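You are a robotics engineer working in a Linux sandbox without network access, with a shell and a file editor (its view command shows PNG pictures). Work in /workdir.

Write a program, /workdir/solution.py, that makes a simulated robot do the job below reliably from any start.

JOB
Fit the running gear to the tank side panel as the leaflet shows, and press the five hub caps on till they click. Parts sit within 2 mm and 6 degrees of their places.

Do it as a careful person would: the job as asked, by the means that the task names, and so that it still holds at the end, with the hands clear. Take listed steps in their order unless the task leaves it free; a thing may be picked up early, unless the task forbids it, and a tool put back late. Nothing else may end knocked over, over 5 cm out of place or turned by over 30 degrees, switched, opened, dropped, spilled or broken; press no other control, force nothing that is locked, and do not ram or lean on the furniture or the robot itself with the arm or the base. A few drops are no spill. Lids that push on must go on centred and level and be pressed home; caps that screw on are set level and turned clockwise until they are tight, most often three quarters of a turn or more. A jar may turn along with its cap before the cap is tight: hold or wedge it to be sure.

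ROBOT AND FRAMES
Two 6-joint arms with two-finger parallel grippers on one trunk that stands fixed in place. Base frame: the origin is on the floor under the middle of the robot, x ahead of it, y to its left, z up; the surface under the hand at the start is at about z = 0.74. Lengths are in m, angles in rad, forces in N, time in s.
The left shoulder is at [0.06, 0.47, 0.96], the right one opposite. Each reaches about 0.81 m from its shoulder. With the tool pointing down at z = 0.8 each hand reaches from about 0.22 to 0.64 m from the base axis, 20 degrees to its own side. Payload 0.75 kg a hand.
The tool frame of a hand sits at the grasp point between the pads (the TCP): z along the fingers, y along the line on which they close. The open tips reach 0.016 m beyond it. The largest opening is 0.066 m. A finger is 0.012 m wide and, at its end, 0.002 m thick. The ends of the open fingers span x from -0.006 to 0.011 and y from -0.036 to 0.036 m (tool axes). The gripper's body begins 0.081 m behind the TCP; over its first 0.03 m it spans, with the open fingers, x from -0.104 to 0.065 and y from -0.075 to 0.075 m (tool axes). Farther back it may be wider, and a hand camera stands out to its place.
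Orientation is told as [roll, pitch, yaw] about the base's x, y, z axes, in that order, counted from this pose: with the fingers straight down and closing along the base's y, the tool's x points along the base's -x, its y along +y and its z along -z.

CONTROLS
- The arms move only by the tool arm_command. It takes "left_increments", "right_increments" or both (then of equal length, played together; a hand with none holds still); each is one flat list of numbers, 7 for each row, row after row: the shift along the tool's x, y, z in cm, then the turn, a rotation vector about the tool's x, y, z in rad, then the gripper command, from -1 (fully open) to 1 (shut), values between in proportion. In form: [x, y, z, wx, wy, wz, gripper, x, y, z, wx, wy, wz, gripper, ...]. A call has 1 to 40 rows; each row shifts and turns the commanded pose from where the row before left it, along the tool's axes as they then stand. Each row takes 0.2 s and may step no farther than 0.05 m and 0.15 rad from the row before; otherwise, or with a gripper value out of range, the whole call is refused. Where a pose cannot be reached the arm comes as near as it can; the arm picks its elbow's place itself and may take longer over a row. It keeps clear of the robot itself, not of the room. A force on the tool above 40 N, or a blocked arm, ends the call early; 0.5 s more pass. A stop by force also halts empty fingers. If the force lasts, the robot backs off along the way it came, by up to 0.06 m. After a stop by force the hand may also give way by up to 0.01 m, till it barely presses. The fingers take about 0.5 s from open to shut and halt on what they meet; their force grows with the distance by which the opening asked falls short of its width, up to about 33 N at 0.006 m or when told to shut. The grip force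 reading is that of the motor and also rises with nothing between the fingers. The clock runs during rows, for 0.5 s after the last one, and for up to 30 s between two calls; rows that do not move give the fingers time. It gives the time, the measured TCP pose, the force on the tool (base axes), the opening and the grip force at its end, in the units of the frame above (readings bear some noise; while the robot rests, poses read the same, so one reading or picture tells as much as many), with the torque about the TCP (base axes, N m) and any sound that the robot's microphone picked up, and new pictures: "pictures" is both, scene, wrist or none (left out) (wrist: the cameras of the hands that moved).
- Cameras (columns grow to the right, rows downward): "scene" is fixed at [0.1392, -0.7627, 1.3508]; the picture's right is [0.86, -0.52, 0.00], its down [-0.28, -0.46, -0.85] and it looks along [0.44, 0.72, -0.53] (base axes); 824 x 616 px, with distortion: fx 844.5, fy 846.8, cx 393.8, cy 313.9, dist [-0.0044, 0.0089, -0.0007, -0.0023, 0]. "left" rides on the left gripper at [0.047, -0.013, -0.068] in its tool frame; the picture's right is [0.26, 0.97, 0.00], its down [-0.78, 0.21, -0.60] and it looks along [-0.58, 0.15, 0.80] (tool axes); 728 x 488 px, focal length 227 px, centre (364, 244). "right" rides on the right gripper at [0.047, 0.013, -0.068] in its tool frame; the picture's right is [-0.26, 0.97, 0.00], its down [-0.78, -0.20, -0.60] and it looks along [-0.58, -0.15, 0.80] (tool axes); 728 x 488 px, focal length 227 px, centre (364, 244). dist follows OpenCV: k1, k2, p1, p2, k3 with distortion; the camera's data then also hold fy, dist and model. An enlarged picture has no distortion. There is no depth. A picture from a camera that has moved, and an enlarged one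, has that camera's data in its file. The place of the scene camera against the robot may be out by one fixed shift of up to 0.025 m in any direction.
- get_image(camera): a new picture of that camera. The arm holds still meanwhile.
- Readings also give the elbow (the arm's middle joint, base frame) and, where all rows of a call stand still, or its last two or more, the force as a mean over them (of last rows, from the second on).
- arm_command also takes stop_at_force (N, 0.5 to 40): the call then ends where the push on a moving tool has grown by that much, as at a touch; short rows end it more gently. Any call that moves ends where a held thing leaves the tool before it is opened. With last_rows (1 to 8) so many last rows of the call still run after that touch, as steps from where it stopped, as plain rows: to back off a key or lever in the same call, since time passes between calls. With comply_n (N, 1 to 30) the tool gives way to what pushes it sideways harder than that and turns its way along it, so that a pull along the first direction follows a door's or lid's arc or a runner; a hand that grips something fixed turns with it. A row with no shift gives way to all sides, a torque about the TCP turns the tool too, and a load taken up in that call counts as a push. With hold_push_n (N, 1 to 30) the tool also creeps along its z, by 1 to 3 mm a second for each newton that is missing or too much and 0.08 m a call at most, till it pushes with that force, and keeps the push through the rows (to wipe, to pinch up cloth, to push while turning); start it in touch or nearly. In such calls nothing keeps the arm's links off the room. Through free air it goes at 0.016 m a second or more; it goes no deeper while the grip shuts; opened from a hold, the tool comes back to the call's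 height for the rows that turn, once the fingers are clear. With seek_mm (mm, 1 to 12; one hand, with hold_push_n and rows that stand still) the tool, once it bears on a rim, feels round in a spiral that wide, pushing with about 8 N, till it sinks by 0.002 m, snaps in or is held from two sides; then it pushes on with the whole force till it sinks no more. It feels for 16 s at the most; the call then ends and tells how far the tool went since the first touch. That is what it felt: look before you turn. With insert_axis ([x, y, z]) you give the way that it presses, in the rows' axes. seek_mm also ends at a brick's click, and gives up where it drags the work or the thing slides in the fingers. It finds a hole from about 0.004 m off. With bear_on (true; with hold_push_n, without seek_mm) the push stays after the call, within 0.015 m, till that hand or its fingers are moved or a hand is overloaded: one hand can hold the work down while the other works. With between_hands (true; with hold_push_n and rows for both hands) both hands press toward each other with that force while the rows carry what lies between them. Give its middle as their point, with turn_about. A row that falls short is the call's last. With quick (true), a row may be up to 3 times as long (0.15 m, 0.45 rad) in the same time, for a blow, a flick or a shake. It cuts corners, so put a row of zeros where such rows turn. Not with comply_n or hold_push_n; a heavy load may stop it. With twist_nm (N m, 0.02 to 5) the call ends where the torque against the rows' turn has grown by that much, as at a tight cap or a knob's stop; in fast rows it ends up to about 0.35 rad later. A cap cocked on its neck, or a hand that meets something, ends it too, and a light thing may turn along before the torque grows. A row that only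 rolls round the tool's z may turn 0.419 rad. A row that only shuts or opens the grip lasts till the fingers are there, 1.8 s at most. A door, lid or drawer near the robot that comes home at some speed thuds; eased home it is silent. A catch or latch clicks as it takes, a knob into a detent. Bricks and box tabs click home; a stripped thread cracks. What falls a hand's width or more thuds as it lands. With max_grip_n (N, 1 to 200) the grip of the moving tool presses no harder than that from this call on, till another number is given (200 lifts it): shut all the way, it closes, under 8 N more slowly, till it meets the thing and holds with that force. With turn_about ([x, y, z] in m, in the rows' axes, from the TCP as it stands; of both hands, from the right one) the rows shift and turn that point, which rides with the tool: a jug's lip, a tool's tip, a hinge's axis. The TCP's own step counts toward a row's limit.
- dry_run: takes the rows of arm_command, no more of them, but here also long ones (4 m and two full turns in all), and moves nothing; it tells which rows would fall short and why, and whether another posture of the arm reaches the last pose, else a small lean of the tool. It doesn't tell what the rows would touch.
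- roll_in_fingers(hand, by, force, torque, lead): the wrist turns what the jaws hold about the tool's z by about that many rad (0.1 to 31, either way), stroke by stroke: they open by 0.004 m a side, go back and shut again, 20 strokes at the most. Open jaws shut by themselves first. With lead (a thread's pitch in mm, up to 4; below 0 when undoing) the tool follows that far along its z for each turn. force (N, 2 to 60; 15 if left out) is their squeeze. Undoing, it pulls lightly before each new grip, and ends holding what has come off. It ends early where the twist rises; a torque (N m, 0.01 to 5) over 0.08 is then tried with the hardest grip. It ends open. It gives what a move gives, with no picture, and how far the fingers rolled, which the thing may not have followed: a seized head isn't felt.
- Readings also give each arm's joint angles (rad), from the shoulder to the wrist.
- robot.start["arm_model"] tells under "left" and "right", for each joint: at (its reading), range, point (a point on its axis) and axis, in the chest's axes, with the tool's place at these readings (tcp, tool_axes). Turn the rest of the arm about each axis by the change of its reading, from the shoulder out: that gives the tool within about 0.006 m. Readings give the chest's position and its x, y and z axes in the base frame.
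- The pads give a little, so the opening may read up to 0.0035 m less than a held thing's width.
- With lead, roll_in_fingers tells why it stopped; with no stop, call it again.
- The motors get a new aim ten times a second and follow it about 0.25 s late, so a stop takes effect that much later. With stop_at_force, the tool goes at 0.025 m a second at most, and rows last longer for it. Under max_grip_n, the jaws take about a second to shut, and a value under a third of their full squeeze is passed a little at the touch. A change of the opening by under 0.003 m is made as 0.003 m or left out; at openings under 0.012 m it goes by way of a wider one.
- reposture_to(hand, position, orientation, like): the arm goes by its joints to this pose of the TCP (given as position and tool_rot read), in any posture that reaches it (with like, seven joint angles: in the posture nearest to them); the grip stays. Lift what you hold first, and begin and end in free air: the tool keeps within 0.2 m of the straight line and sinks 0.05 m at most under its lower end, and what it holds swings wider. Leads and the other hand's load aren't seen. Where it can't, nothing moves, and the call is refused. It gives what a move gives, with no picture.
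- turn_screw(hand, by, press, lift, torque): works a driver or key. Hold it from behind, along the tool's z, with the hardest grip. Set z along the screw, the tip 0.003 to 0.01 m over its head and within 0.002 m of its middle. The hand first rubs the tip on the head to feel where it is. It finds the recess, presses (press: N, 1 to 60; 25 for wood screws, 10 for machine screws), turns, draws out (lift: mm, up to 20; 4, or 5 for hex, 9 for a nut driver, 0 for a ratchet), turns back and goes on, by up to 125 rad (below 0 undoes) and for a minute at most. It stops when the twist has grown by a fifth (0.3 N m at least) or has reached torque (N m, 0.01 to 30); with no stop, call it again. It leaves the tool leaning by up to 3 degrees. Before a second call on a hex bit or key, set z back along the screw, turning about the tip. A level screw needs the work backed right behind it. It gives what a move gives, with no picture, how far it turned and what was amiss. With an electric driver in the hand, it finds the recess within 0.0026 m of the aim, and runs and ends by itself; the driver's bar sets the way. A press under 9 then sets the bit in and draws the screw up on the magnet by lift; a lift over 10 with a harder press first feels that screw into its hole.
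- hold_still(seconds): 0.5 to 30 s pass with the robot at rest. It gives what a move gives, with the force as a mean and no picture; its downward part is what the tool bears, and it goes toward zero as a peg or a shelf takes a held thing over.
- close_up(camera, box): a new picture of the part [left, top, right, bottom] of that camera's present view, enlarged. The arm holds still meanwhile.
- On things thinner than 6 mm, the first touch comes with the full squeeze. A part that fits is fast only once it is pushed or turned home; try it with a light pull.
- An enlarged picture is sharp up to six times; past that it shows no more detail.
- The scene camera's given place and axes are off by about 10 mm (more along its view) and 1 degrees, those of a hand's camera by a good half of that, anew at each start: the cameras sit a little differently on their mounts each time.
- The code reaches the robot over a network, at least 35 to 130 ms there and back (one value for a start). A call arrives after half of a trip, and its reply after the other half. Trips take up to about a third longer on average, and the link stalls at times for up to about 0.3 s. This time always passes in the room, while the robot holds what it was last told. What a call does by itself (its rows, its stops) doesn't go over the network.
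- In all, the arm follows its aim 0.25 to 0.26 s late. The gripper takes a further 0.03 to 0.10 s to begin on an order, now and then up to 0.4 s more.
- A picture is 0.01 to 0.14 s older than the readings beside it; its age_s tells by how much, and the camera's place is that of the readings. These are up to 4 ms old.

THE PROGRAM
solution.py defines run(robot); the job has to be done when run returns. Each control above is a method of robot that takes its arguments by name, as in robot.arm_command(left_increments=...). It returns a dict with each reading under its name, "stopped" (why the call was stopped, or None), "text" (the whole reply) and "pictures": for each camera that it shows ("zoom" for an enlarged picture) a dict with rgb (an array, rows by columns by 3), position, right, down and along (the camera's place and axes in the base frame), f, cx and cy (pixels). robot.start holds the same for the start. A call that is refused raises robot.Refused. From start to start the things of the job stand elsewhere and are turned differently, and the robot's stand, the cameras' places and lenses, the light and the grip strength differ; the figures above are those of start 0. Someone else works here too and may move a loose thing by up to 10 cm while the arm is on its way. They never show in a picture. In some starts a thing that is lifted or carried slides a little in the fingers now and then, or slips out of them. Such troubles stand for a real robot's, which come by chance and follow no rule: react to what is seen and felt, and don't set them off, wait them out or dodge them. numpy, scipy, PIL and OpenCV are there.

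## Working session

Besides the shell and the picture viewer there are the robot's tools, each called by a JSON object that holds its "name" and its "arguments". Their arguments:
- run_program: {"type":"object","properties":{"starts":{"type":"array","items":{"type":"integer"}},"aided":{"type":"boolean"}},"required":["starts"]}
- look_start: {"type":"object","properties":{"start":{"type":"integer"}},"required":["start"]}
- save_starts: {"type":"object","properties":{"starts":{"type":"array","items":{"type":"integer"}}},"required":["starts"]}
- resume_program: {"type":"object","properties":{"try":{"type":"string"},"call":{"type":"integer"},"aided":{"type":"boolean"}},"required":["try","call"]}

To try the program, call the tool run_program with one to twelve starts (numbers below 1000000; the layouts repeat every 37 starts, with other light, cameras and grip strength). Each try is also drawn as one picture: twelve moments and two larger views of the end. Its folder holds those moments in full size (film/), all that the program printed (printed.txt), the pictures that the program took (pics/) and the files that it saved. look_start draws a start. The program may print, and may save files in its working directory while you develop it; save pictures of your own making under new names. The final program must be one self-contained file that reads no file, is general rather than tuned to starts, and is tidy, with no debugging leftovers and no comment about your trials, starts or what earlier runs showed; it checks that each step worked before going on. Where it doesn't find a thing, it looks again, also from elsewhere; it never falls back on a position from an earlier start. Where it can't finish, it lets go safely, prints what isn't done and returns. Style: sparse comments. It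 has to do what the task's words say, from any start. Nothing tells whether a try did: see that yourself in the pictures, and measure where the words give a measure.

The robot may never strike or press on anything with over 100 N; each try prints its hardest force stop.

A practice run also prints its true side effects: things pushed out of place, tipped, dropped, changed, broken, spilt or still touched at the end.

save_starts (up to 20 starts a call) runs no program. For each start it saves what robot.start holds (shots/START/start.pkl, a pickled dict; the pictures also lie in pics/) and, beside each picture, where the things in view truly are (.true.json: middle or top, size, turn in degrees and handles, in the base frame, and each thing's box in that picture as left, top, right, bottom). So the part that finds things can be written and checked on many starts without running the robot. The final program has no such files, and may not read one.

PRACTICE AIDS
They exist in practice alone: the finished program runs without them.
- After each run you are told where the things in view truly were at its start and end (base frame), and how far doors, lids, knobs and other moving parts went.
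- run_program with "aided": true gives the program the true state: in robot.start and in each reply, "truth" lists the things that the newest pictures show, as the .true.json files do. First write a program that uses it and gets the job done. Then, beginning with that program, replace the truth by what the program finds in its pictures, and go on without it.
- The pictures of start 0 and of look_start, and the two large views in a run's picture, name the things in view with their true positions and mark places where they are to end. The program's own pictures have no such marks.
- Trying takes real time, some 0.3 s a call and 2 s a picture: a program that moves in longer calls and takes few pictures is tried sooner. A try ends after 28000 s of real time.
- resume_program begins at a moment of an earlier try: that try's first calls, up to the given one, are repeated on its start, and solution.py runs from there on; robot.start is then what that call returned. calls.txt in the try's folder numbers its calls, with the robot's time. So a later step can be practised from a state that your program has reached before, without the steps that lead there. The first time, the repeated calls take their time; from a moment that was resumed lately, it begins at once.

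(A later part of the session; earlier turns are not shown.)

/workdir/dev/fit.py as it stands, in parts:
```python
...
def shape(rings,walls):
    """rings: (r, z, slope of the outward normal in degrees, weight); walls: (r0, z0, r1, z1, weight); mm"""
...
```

View /tmp/end_a.png

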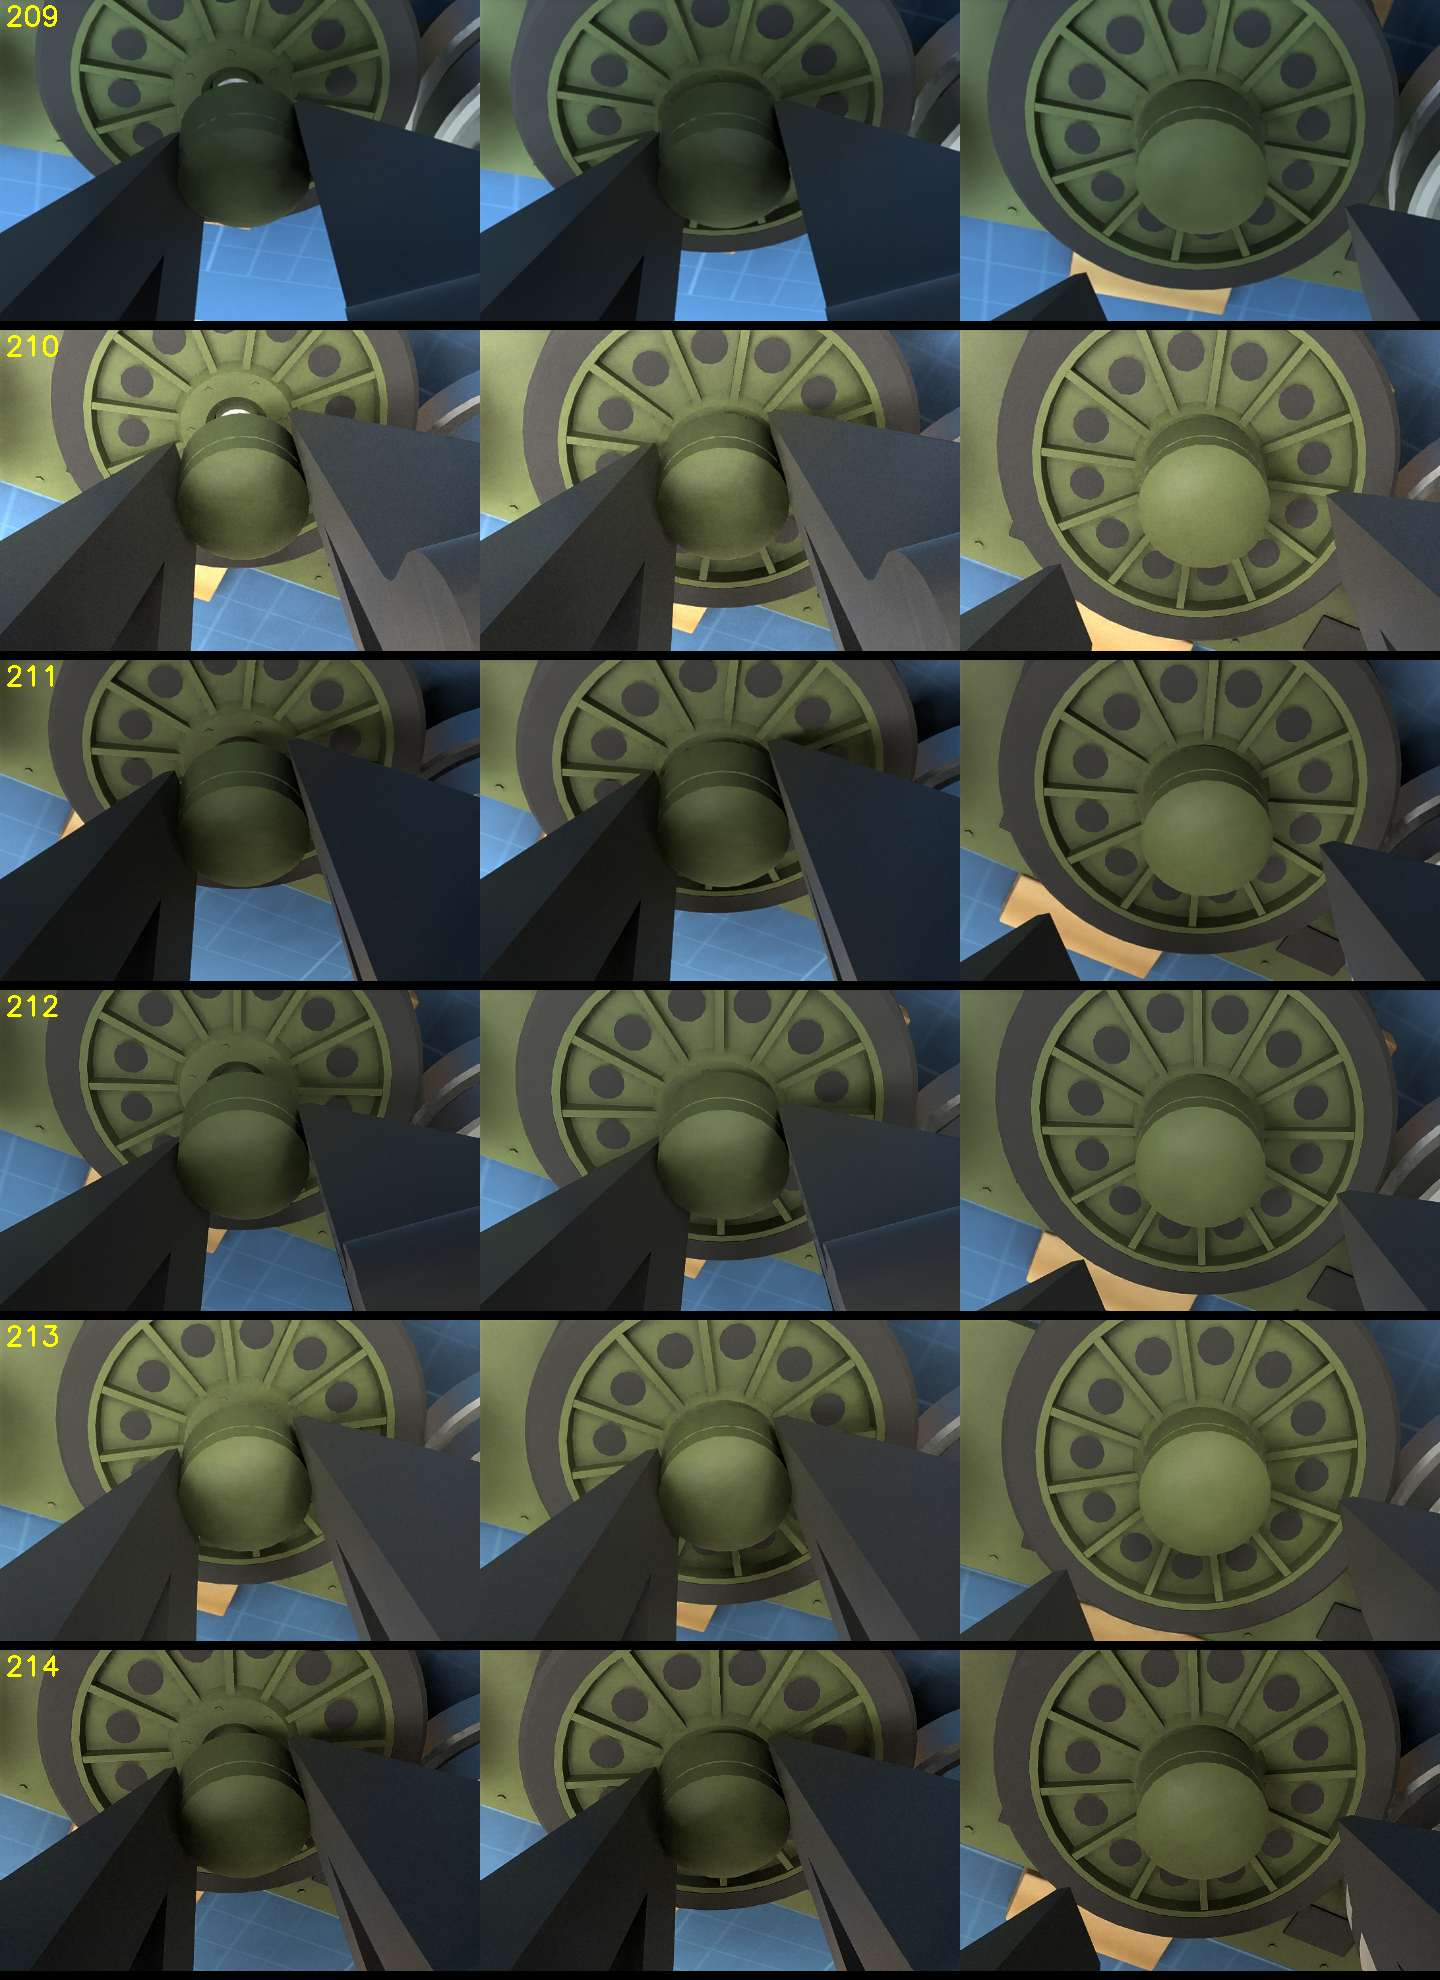

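View /tmp/end_b.png

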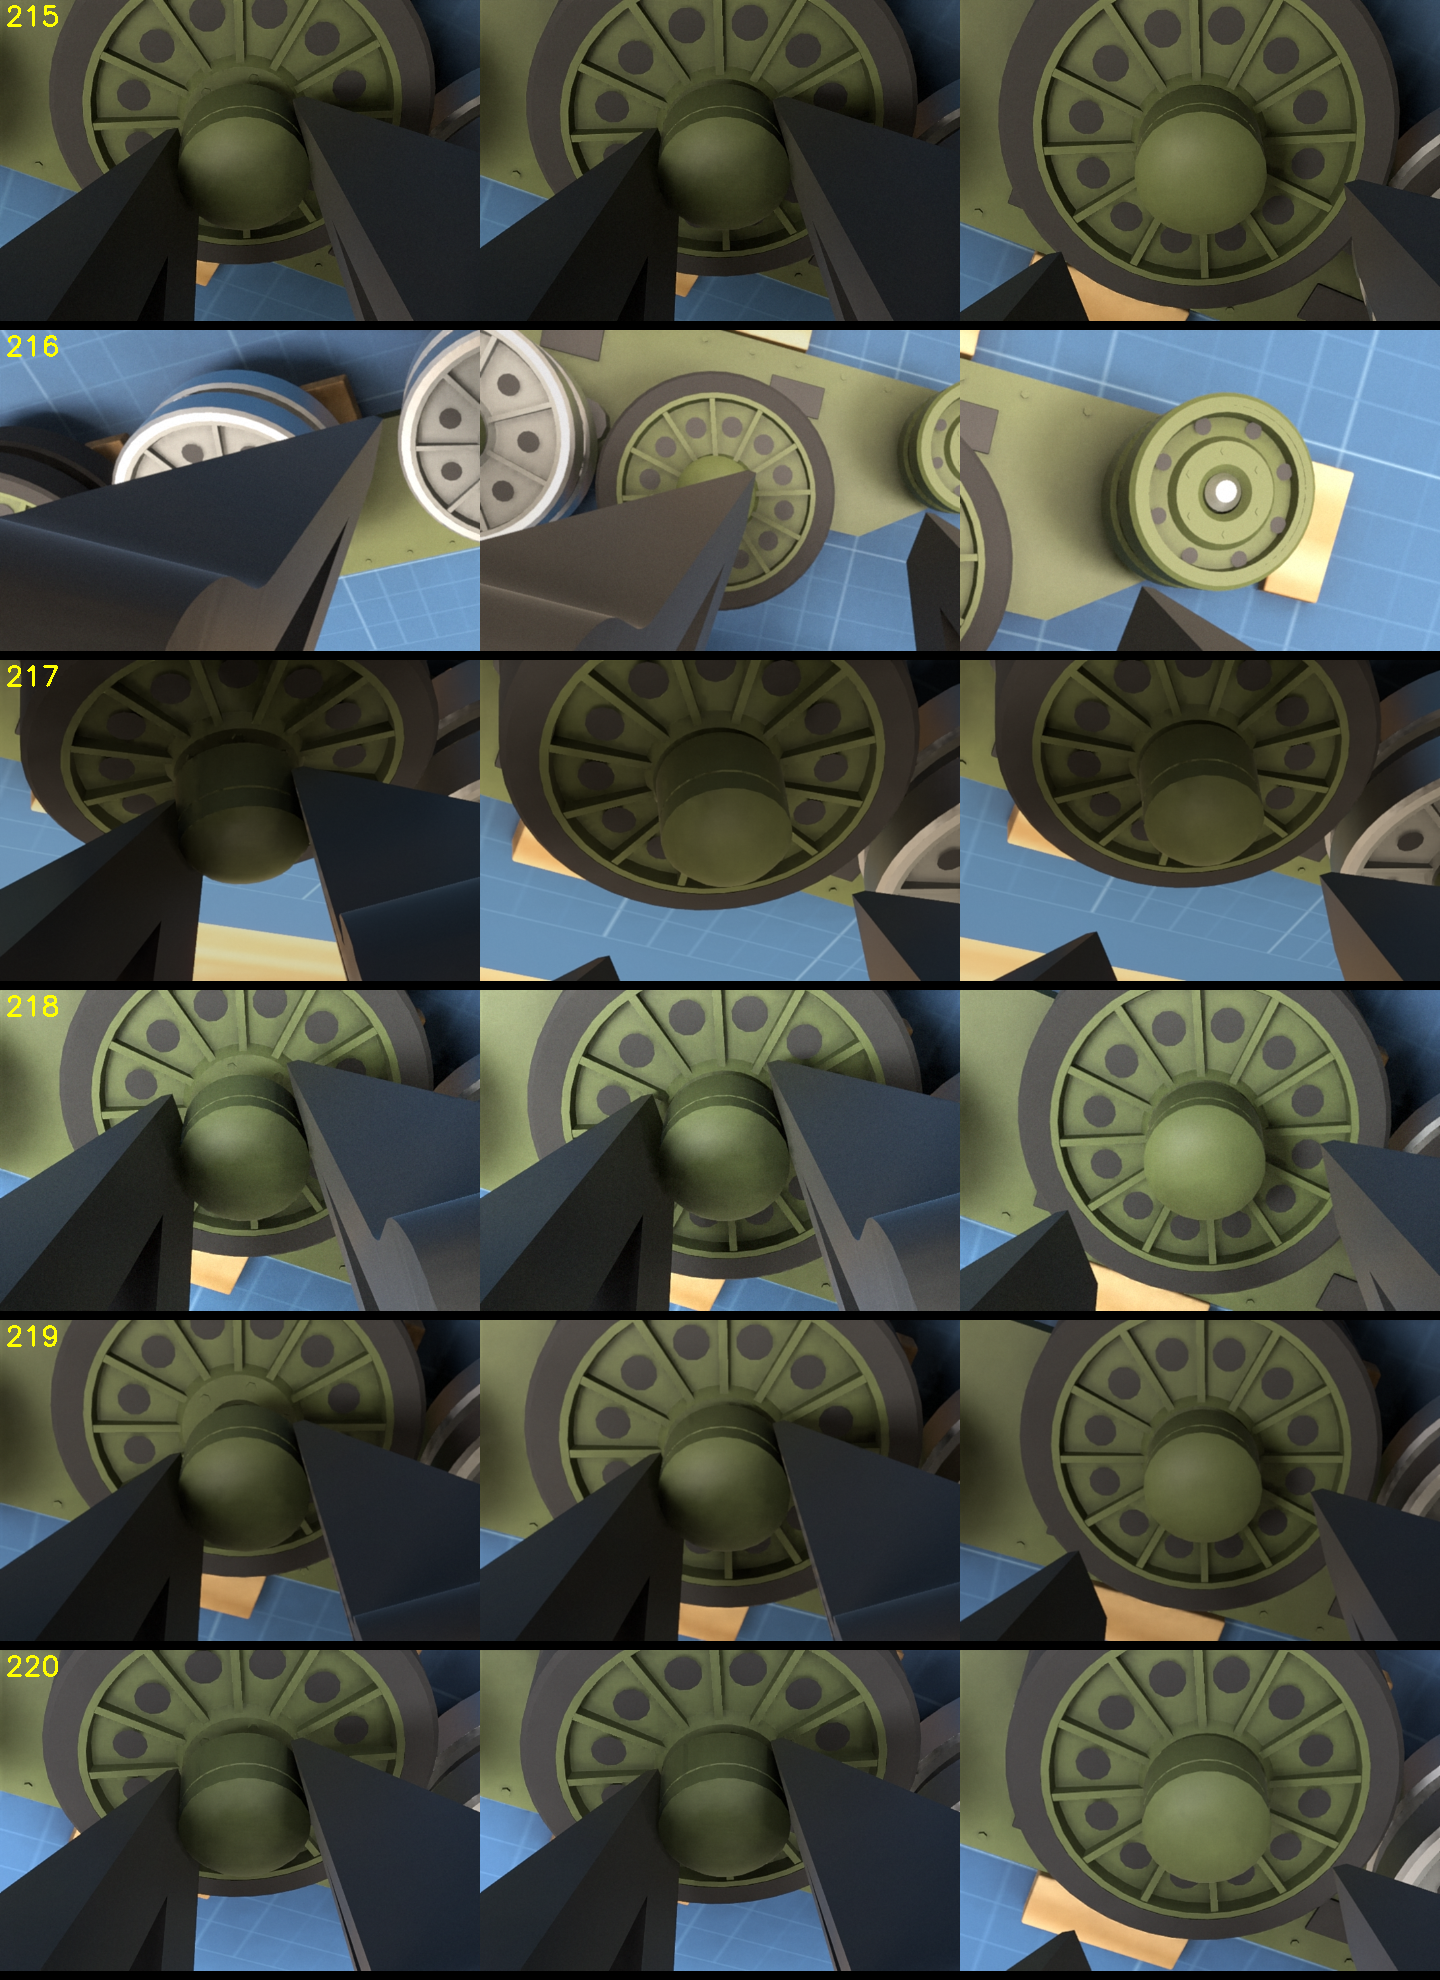

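```bash
cd /workdir; python3 - <<'E'
import glob, cv2, numpy as np
rows=[]
for s in (209,219):
    fs=sorted(glob.glob(f'runs/038_start{s}/pics/*_right.png'))
    ims=[cv2.imread(f) for f in (fs[-1],fs[-6])]
    r=np.hstack(ims); cv2.putText(r,str(s),(5,25),0,0.9,(0,255,255),2); rows.append(r)
cv2.imwrite('/tmp/end_c.png',np.vstack(rows))
E
cat dev/src/h_job.py | grep -v '#D$'
```

```text
# ---------------------------------------------------------------- the job

# in the robot's frame, as for the left arm: place, lean, azimuth
LOOKOUTS = [((0.38, 0.28, 0.96), 0, 0), ((0.42, 0.36, 0.94), -0.1, 0.45), ((0.36, 0.14, 0.95), 0.1, -0.3),
            ((0.36, 0.02, 0.98), 0.2, -0.2), ((0.40, 0.50, 0.97), 0, 0.5), ((0.42, 0.20, 1.0), -0.2, 0)]
SURVEY = [(-0.1, 0.34), (0.1, 0.34), (0.12, 0.11), (-0.1, 0.11), (-0.1, -0.11), (0.12, -0.11), (0.1, -0.34), (-0.1, -0.34)]
CLOSER_SURVEY = [(x, y) for i, y in enumerate(np.linspace(0.42, -0.42, 7)) for x in (-0.15, 0.02, 0.15)[::(-1) ** i]]


class Job:
    def __init__(self, robot):
        self.bench = Bench()
        self.hands = Hands(robot, self.bench)
        self.hints, self.examined, self.amiss, self.snags = [], [], [], 0

    def find_bearings(self, arm):
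        """Finds the board, and moves the arm's origin to its middle."""
        views = []
        for lookout in LOOKOUTS * 2:
            self.hands.travel(arm, arm.outward(*lookout))
            views += [view for view in [arm.look()] if view.fixed]
            middle = find_board(views) if len(views) >= 3 else None
            if middle is not None:
                return arm.move_origin(middle)
        raise Defeat('the board cannot be found')

    def survey(self, points, distance):
        views = [self.hands.look_at(np.r_[point, 0], distance)[1] for point in points]
        return [view for view in views if view and view.fixed]

    def find_pins(self, frame):
        """Measures the pins one by one, from several sides if need be; gives the panel's pose if enough of them agree."""
        self.bench.place_panel(frame)
        marks, pairs = self.bench.landmarks(), []
        groups = (marks[:2], []), (marks[2:5], []), (marks[5:], [])
        for leeway in (0.9, 0.9, 1.2) if self.bench.mounted else (0.6, 0.7, 1.0):
            for group, views in groups:
                arm, view = self.hands.look_at(np.mean([mark.middle for mark in group], 0), 0.15, views)
                views += [view] if view else []
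                for mark in group if view and view.fixed else []:
                    doubt, least = ((6, 6, 0.5), 0.3) if mark in self.bench.mounted else ((3, 3, 0.05), 0.5)
                    found = self.hands.measure(arm, view, mark, doubt_of(doubt, 0.001))
                    if found and found.share > least:
                        pairs.append((mark.foot, found.part.foot))
            correction = align(pairs, leeway * MM)
            if correction is not None:
                return correction @ frame
        return None

    def get_acquainted(self):
        """Finds the board, the leaflet, the panel and the loose parts."""
        for arm in self.hands.arms:
            self.find_bearings(arm)
        self.bench.leaflet = pose(p=(BOARD_HALF[0] + 0.015, 0, 0)), 0.5
        views = []
        for points, distance in (SURVEY, 0.22), (CLOSER_SURVEY[4:-4:2], 0.19), (CLOSER_SURVEY[5:-4:2], 0.19):
            views += self.survey(points, distance)
            leaflet, panel = find_leaflet(views), find_panel(views)
            if leaflet is not None and panel is not None:
                self.bench.leaflet = leaflet, LEAFLET_HALF + 0.015
                panel = self.find_pins(panel)
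                if panel is not None:
                    break
        else:
            raise Defeat('the panel cannot be found')
        self.bench.place_panel(panel)
        for view in views:
            self.notice(view)
        self.take_stock(self.open_seats())

    def check_panel(self):
        """Finds the panel anew, in case it has been shifted."""
        self.snags, known = 0, self.bench.panel
        panel = self.find_pins(known)
        if panel is None:
            rough = find_panel(self.survey([known[:2, 3] + (0, y) for y in (0.16, 0, -0.16)], 0.22))
            panel = None if rough is None else self.find_pins(rough)
        self.bench.place_panel(known if panel is None else panel)

    def open_seats(self, kind=None):
        return [seat for seat in self.bench.seats if seat not in self.bench.mounted and kind in (None, seat.kind)]

    def stock(self, kind):
        return [part for part in self.bench.loose if part.kind is kind]

    def notice(self, view, search='plain'):
        """Notes the spots in a view where there seem to be parts that are not known yet.

        The search is a plain one, or covers the panel too, or is for wheels on their rims.
        """
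        self.bench.mask_known(view, plate=search != 'panel')
        if search == 'rims':
            spots = [pair for pair in spot_parts(view, RIM_MARKINGS, 0.6) if abs(pair[1].foot[0]) < BOARD_HALF[0] + 0.025]
        else:
            spots = spot_parts(view, MARKINGS, 0.3)
        spots = [(score * (0.8 + 0.2 * unit(view.eye - spot.middle)[2]), spot) for score, spot in spots
                 if not any(overlap(spot, part, 6 * MM) for part in self.bench.loose)]
        self.hints += spots
        return spots

    def examine(self, spot, search, missing):
        """Takes a close look at a spot, from two sides if need be, and adds what lies there to the loose parts."""
        self.examined.append(spot)
        zooms = []
        for _ in range(3):
            arm, view = self.hands.look_at(spot.middle, 0.145, zooms)
            near = [pair for pair in self.notice(view, search) if overlap(pair[1], spot, 0.012)] if view else []
            if not (near or view and zooms):
                return
            spot = max(near, key=lambda pair: pair[0], default=(0, spot))[1]
            zooms.append(self.bench.mask_before(arm.close_up(view, spot.middle, spot.kind.radius + 0.016), spot))
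            if spot.kind in (CAP, ON_RIM) and len(zooms) == 1:
                continue
            found = identify_on_rim(zooms[-2:], spot, missing - {CAP}) if spot.kind is ON_RIM else identify(zooms[-2:], spot)
            if found.share > (0.68 if len(zooms) == 1 else 0.5 if spot.kind is ON_RIM else 0.55):
                return self.bench.loose.append(at_rest(found.part))
            if found.share < 0.3 and len(zooms) == 2:
                return

    def missing(self, seats):
        return {seat.kind for seat in seats if len(self.stock(seat.kind)) < sum(other.kind is seat.kind for other in seats)}

    def follow_hints(self, seats, search, least, last):
        """Examines the spots that score enough, best and nearest first, while parts are missing."""
        while missing := self.missing(seats):
            worth = dict.fromkeys(GREEN_WHEELS if missing.intersection(GREEN_WHEELS) else (), 0.8) | dict.fromkeys(missing, 1)
            worth = {ON_RIM: missing != {CAP}} if search == 'rims' else worth
            hints = [(score * worth.get(spot.kind, 0), spot) for score, spot in self.hints
                     if not any(overlap(spot, other, 6 * MM) for other in self.bench.loose + self.examined)]
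            hints = [(score - 0.25 * norm(spot.foot - last) - 3 * off_board(spot.foot), spot) for score, spot in hints if score > least]
            if not hints:
                break
            spot = max(hints, key=lambda pair: pair[0])[1]
            last = spot.foot
            self.examine(spot, search, missing)

    def take_stock(self, seats, near=None):
        """Looks about till there is a loose part for each of the seats, starting where one was last seen."""
        # where to look, from how far, the kind of search, and the least score that is then worth a close look
        rounds = [([], 0, 'plain', 0.7)]
        if near is not None:
            here = [near[:2]]
            around = [near[:2] + 0.09 * np.array(way) for way in ((1, 0), (0, 1), (-1, 0), (0, -1))]
            rounds += [(here, 0.2, 'plain', 0.6), (around, 0.18, 'plain', 0.6), (here + around, 0.18, 'rims', 0.65),
                       (SURVEY, 0.22, 'plain', 0.55), (here, 0.15, 'panel', 0.45)]
        rounds += [([], 0, 'plain', 0.5), (SURVEY, 0.22, 'rims', 0.6), (CLOSER_SURVEY, 0.17, 'panel', 0.35)]
        start = np.zeros(3) if near is None else near
        for points, distance, search, least in rounds:
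            for point in points:
                if self.missing(seats) - ({CAP} if search == 'rims' else set()):
                    for view in self.survey([point], distance):
                        self.notice(view, search)
                    self.follow_hints(seats, search, 0.75, start)
            self.follow_hints(seats, search, least, start)
            if not self.missing(seats):
                return
            self.examined.clear()
            self.hints = [pair for pair in self.hints if pair[0] < least]

    def part_for(self, seat, near=None):
        """The parts of a kind go to their seats in the order in which they lie along the board."""
        parts = sorted(self.stock(seat.kind), key=lambda part: part.middle[1])
        seats = sorted(self.open_seats(seat.kind), key=lambda other: other.foot[1])
        if len(parts) == len(seats) and near is None:
            return parts[seats.index(seat)]
        return min(parts, key=lambda part: norm(part.middle - (seat.foot if near is None else near)), default=None)

    def put_aside(self, arm, plan):
        part = self.hands.set_down(arm, plan.relay(arm)[1])
        self.hints, self.examined = [(1.0, Part(part.kind, part.middle * (1, 1, 0)))], []
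        return part.middle

    def recover(self, setback):
        print('Setback:', setback)
        self.snags += isinstance(setback, Snag)
        for arm in self.hands.arms:
            if not arm.held and arm.opening == 0:
                arm.grip(0.03)
            self.hands.rise(arm)
        if setback.place is not None:
            self.hints, self.examined = [], []
        return setback.place

    def early_grasp(self, seat):
        """The plan and grasp that bring forward a part which would be harder to get at behind the mounted wheels."""
        bench, arms, loose = self.bench, self.hands.arms, list(self.bench.loose)
        for earlier in bench.seats[:bench.seats.index(seat)]:
            bench.loose = [part for part in bench.loose if part is not self.part_for(earlier)]
            bench.mounted.append(earlier)
        part, plan = self.part_for(seat), None
        later = Plan(bench, arms, part, seat).grasp().cost if part and part.middle[0] > bench.panel[0, 3] else 0
        bench.loose = loose
        if later > 7:
            plan = Plan(bench, arms, part, seat)
            plan.insist_on_relay()
        bench.mounted = []
        grasp = plan and plan.grasp()
        return (plan, grasp) if grasp and grasp.cost < later + (2 if later > 12 else -1) else (None, None)

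    def fetch_early(self, seat):
        near = None
        for _ in range(5):
            try:
                near = self.let_go(near)
                if near is not None:
                    self.take_stock(self.open_seats(seat.kind), near)
                plan, grasp = self.early_grasp(seat)
                if plan is None:
                    return
                self.hands.pick(plan.part, grasp)
                near = self.put_aside(grasp.arm, plan)
            except Setback as setback:
                near = self.recover(setback)

    def find_on_pin(self, seat, arm, looks):
        """The part that is on a seat or somewhere above it on its pin; the first look is from where the arm is, if one is given."""
        views, rises = [], np.arange(0, self.bench.pin_under(seat).top[2] - seat.foot[2] + MM, 5 * MM)
        for _ in range(looks):
            arm, view = (arm, arm.look()) if arm and not views else self.hands.look_at(seat.middle, 0.14, views)
            views += [view] if view else []
            for doubt, heights in ((doubt_of(1, 0.03), (0,)), (doubt_of(2.5, 0.08), rises)) if view else ():
                found = self.hands.measure(arm, view, seat, doubt, heights)
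                if found and found.share > 0.62:
                    return found.part
        return None

    def settle(self, seat, arm=None, clicked=False):
        """Sees to it that a part that was let go over its seat sits right; tells whether it is on its pin at all."""
        for pushes in range(4):
            part = self.find_on_pin(seat, arm, 1 if clicked else 3)
            if part is None:
                return clicked
            if norm((part.foot - seat.foot)[:2]) > 1.4 * MM:
                self.check_panel()
            off = part.foot - seat.foot
            if norm(off[:2]) > 4 * MM:
                return clicked
            leeway = 1.6 if seat.kind is not CAP else 1.1 if clicked or pushes else -np.inf
            if off[2] < leeway * MM and part.tilt < 0.1:
                return True
            if pushes < 3:
                arm, clicked = None, self.hands.push_home(part, seat)
        self.amiss.append(seat)
        return True

    def deliver(self, arm, plan):
        """Mounts the held part, or else sets it down; gives the place where it then lies loose."""
        for _ in range(4):
            cost, tool, slide = plan.mount(arm)
            as_planned = cost < plan.onward[arm][pitch_index(pitch_of(arm.load.axis))] + 1.5
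            if self.snags > 1 or not (as_planned or cost < plan.relay(arm)[0]):
                break
            try:
                clicked = self.hands.mount(arm, tool, plan.seat, slide)
            except Setback as setback:
                if not arm.held:
                    raise
                self.recover(setback)
                continue
            if self.settle(plan.seat, arm, clicked):
                return None
            raise Snag('the part has come off its pin', plan.seat.middle)
        return self.put_aside(arm, plan)

    def carry_out(self, seat):
        near = None
        for _ in range(10):
            try:
                near = self.let_go(near)
                if self.snags:
                    self.check_panel()
                if near is not None and norm((near - seat.foot)[:2]) < 0.03 and self.settle(seat):
                    break
                if near is not None or not self.stock(seat.kind):
                    self.take_stock(self.open_seats(seat.kind), near)
                part = self.part_for(seat, near)
                plan = part and Plan(self.bench, self.hands.arms, part, seat)
                grasp = plan and plan.grasp()
                if not (grasp and grasp.arm):
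                    return
                self.hands.pick(part, grasp)
                near = self.deliver(grasp.arm, plan)
                if near is None:
                    break
            except Setback as setback:
                near = self.recover(setback)
        else:
            return
        self.bench.mounted.append(seat)

    def let_go(self, near=None):
        """Sets down whatever a hand still holds; gives the place of that part, or else the one given."""
        for arm in self.hands.arms:
            if arm.held:
                near = self.put_aside(arm, Plan(self.bench, self.hands.arms, arm.held, self.open_seats(arm.held.kind)[0]))
        return near

    def withdraw(self):
        """Leaves both hands empty and out of the way."""
        self.hands.deadline = np.inf
        for _ in range(3):
            try:
                self.let_go()
                for arm in self.hands.arms:
                    self.hands.park(arm)
                return
            except Setback as setback:
                self.recover(setback)
            except Defeat as reason:
                print('Giving up:', reason)

    def work(self):
        self.get_acquainted()
        for seat in self.bench.seats:
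            self.fetch_early(seat)
        for _ in range(2):
            for seat in self.open_seats():
                if not any(overlap(other, seat) and other.foot[2] < seat.foot[2] for other in self.open_seats() + self.amiss):
                    self.carry_out(seat)


def run(robot):
    job = Job(robot)
    try:
        job.work()
    except (Setback, Defeat, robot.Refused) as reason:
        print('Giving up:', reason)
    job.withdraw()
    undone = [seat.kind.name for seat in job.open_seats() + job.amiss] if job.bench.seats else ['everything']
    print('Not fitted: ' + ', '.join(undone) if undone else 'All parts are fitted and the caps are pressed home.')
```

View /tmp/end_c.png

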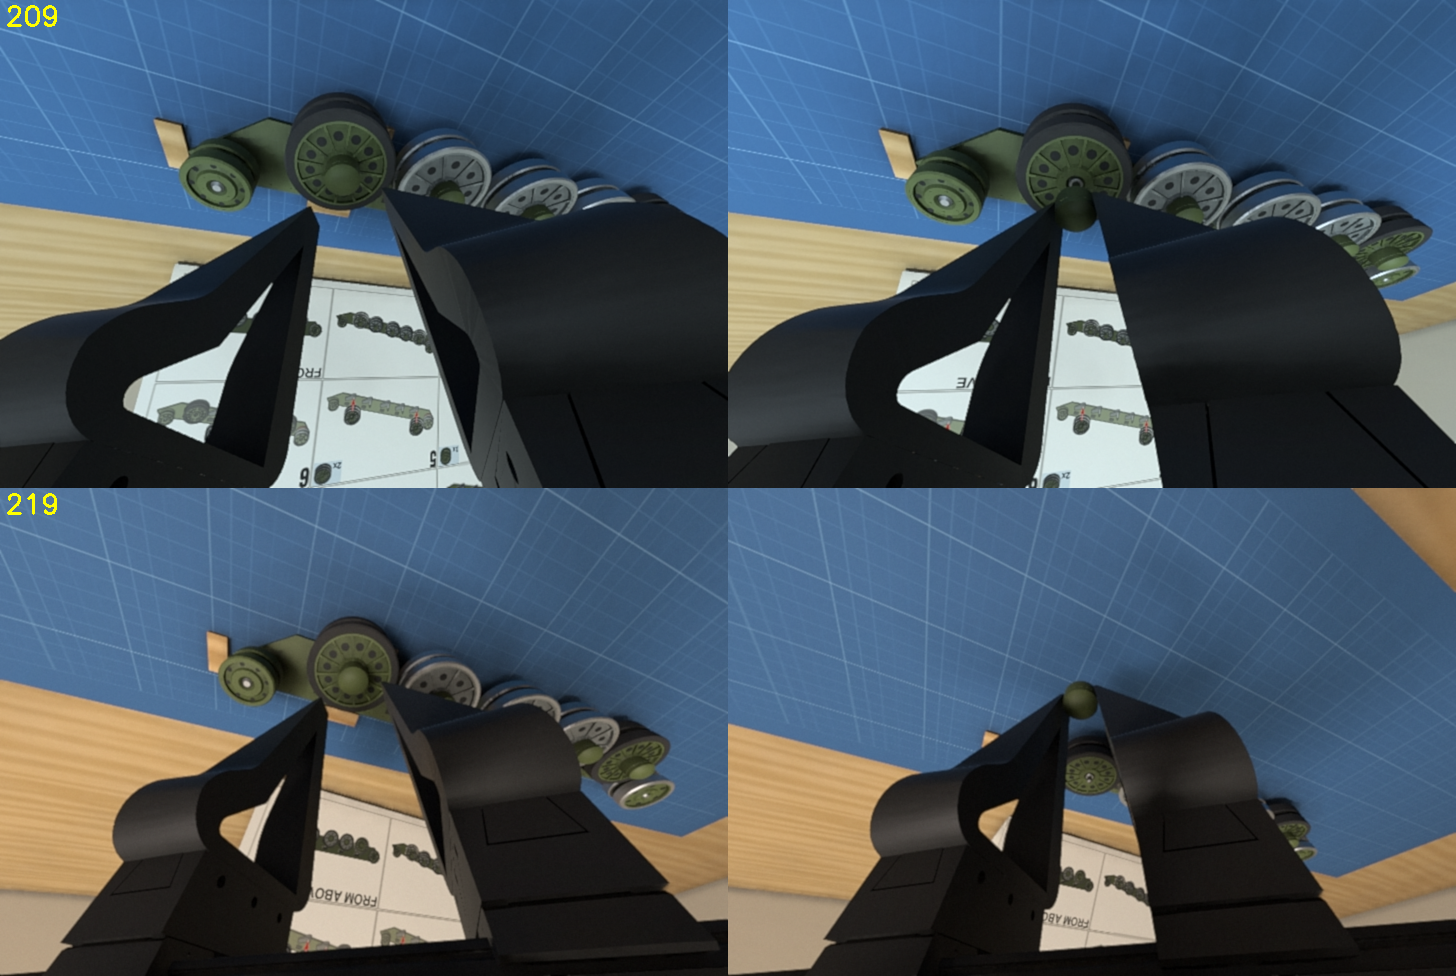

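```bash
cd /workdir; cp solution.py dev/final_038.py; cmp solution.py runs/038_start209/solution.py && echo same
cat > solution.py <<'E'
import numpy as np
from scipy.spatial.transform import Rotation as R
def run(robot):
    s = robot.start
    rot = R.from_euler('xyz', s['right_tool_rot']).as_matrix() @ np.diag([-1., 1, -1])
    step = rot.T @ np.array([-0.3, 0.0, 1.0])
    r = robot.arm_command(right_increments=[*map(float, step), 0, 0, 0, -1] * 14, pictures='both')
    print(r['right_position'], r['stopped'])
E
```

```text
same
```

{"name": "resume_program", "arguments": {"try": "038_start219", "call": 744}}

```text
start 219: the program ran to its end; ended at 1067 s after 1 calls; force stops 0; side effects: none; picture: runs/039_start219/film.png
truly, at the start (base frame, m): rubber-tyred road wheel middle [0.389, -0.343, 0.759], turned -46.0 degrees; steel-rimmed road wheel middle [0.406, 0.191, 0.759], turned 9.0 degrees; steel-rimmed road wheel middle [0.589, -0.333, 0.758], turned 155.0 degrees; steel-rimmed road wheel middle [0.496, 0.339, 0.759], turned 130.0 degrees; rubber-tyred road wheel middle [0.43, 0.049, 0.759], turned -163.0 degrees; final drive cover middle [0.367, 0.293, 0.753], turned 35.0 degrees; drive wheel middle [0.28, -0.014, 0.757], turned -80.0 degrees; small idler wheel middle [0.439, -0.443, 0.758], turned 79.0 degrees; hub cap middle [0.565, 0.162, 0.754], turned 155.0 degrees; hub cap middle [0.595, -0.038, 0.746], turned -99.0 degrees; hub cap middle [0.343, -0.194, 0.754], turned -112.0 degrees; hub cap middle [0.414, -0.202, 0.754], turned 114.0 degrees; hub cap middle [0.461, -0.107, 0.754], turned 21.0 degrees; wheels project board middle [0.435, -0.05, 0.746], turned -90.0 degrees; tank side panel middle [0.508, -0.05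, 0.766], turned -90.0 degrees
truly, at the end (base frame, m): rubber-tyred road wheel middle [0.491, -0.162, 0.768], turned 4.0 degrees; steel-rimmed road wheel middle [0.491, -0.042, 0.768], turned 38.0 degrees; steel-rimmed road wheel middle [0.491, -0.106, 0.768], turned -160.0 degrees; steel-rimmed road wheel middle [0.49, 0.012, 0.768], turned 130.0 degrees; rubber-tyred road wheel middle [0.491, 0.066, 0.768], turned 172.0 degrees; final drive cover middle [0.514, 0.118, 0.757], turned 24.0 degrees; drive wheel middle [0.514, 0.118, 0.772], turned 153.0 degrees; small idler wheel middle [0.516, -0.218, 0.769], turned 108.0 degrees; hub cap middle [0.491, 0.066, 0.786], turned 143.0 degrees; hub cap middle [0.491, 0.012, 0.786], turned -96.0 degrees; hub cap middle [0.491, -0.106, 0.786], turned -114.0 degrees; hub cap middle [0.491, -0.162, 0.786], turned 108.0 degrees; hub cap middle [0.491, -0.042, 0.786], turned 65.0 degrees
[0.2147, -0.3984, 1.1561] None
```

{"name": "resume_program", "arguments": {"try": "038_start209", "call": 589}}

```text
start 209: the program ran to its end; ended at 866 s after 1 calls; force stops 0; side effects: none; picture: runs/040_start209/film.png
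truly, at the start (base frame, m): rubber-tyred road wheel middle [0.517, -0.472, 0.755], turned -177.0 degrees; steel-rimmed road wheel middle [0.518, -0.119, 0.759], turned 77.0 degrees; steel-rimmed road wheel middle [0.64, -0.449, 0.759], turned 123.0 degrees; steel-rimmed road wheel middle [0.639, 0.362, 0.756], turned -41.0 degrees; rubber-tyred road wheel middle [0.579, 0.179, 0.759], turned 178.0 degrees; final drive cover middle [0.544, 0.308, 0.753], turned 47.0 degrees; drive wheel middle [0.395, -0.214, 0.758], turned -117.0 degrees; small idler wheel middle [0.465, -0.329, 0.758], turned -90.0 degrees; hub cap middle [0.676, -0.089, 0.754], turned -180.0 degrees; hub cap middle [0.54, 0.0, 0.754], turned 156.0 degrees; hub cap middle [0.649, 0.214, 0.754], turned 134.0 degrees; hub cap middle [0.401, -0.304, 0.754], turned -103.0 degrees; hub cap middle [0.411, 0.149, 0.754], turned -3.0 degrees; wheels project board middle [0.535, -0.05, 0.746], turned -90.0 degrees; tank side panel middle [0.607, -0.05, 0.766], turned -90.0 degrees
truly, at the end (base frame, m): rubber-tyred road wheel middle [0.592, -0.162, 0.768], turned -42.0 degrees; steel-rimmed road wheel middle [0.592, -0.042, 0.768], turned 63.0 degrees; steel-rimmed road wheel middle [0.591, -0.106, 0.768], turned -173.0 degrees; steel-rimmed road wheel middle [0.591, 0.012, 0.768], turned -151.0 degrees; rubber-tyred road wheel middle [0.591, 0.066, 0.768], turned -137.0 degrees; final drive cover middle [0.615, 0.118, 0.757], turned 82.0 degrees; drive wheel middle [0.615, 0.118, 0.772], turned -81.0 degrees; small idler wheel middle [0.616, -0.218, 0.769], turned -133.0 degrees; hub cap middle [0.591, -0.106, 0.786], turned -124.0 degrees; hub cap middle [0.591, -0.042, 0.786], turned 145.0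 degrees; hub cap middle [0.591, 0.066, 0.786], turned 116.0 degrees; hub cap middle [0.591, -0.162, 0.786], turned -102.0 degrees; hub cap middle [0.591, 0.012, 0.786], turned 88.0 degrees
[0.2148, -0.4093, 1.157] None
```

```bash
cd /workdir; cp dev/final_038.py solution.py; cmp solution.py runs/038_start209/solution.py && echo restored
```

```text
restored
```

```bash
cd /workdir; python3 - <<'E'
import glob, cv2, numpy as np
rows=[]
for s in (210,211,212,215,216,217,218,220):
    fs=sorted(glob.glob(f'runs/038_start{s}/pics/*_zoom.png'))
    red=[]
    for f in fs:
        i=cv2.imread(f); h,w=i.shape[:2]; c=i[h//4:3*h//4,w//4:3*w//4].astype(float)
        red.append(((c[...,2]>1.8*c[...,1])&(c[...,2]>1.8*c[...,0])&(c[...,2]>30)).mean())
    idx=[k for k,r in enumerate(red) if r>0.12]
    k=idx[-1]
    ims=[cv2.resize(cv2.imread(fs[j]),(360,241)) for j in (idx[-2],k)]
    r=np.hstack(ims); cv2.putText(r,str(s),(5,25),0,0.9,(0,255,255),2); rows.append(r)
cv2.imwrite('/tmp/cov.png',np.vstack([np.hstack(rows[i:i+2]) for i in range(0,8,2)]))
E
cat runs/038_start214/printed.txt; cmp solution.py runs/038_start220/solution.py && echo final-in-place; grep -n "#" solution.py | wc -l; grep -n -i "start [0-9]\|trial\|earlier run\|debug" solution.py; grep -n "^import\|^from" solution.py
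```

```text
Setback: the part has left the fingers
All parts are fitted and the caps are pressed home.
final-in-place
21
5:import collections
6:import functools
7:import itertools
9:import cv2
10:import numpy as np
11:from scipy import ndimage
12:from scipy.spatial.transform import Rotation
```

View /tmp/cov.png

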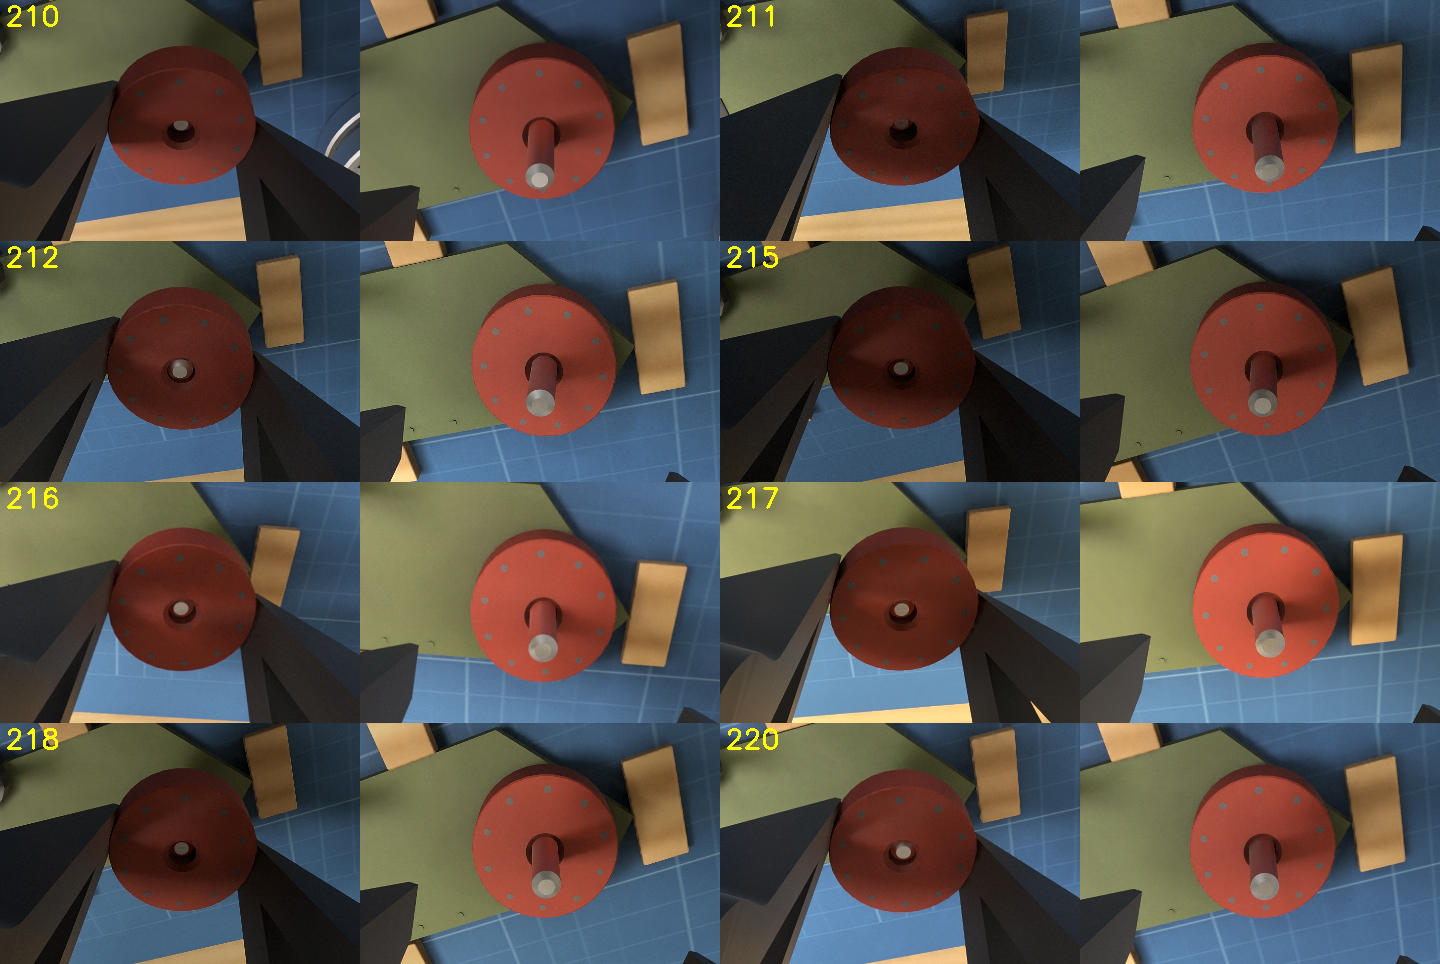

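View /workdir/runs/038_start214/film.png

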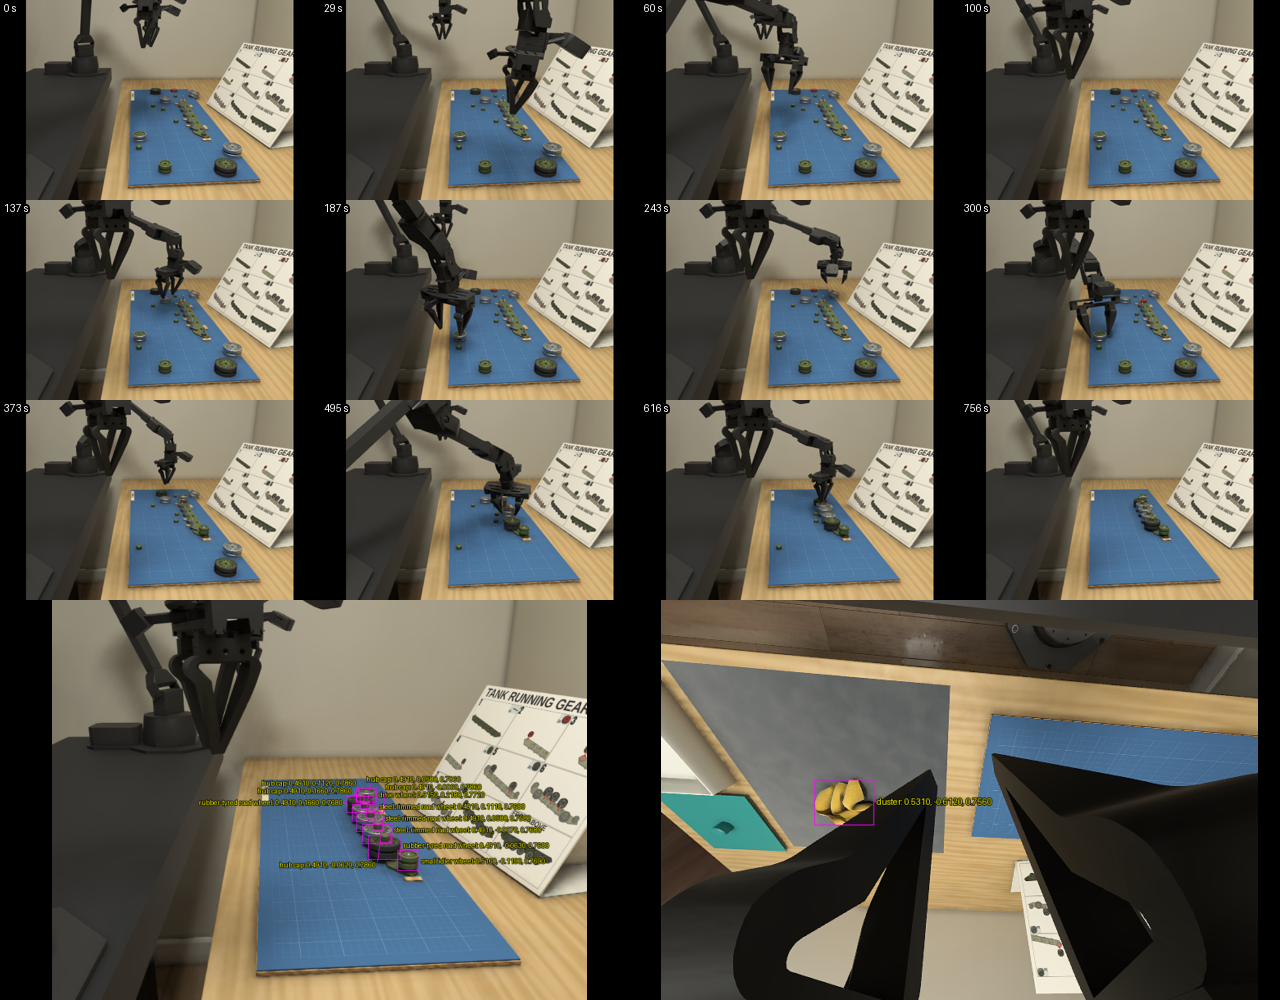

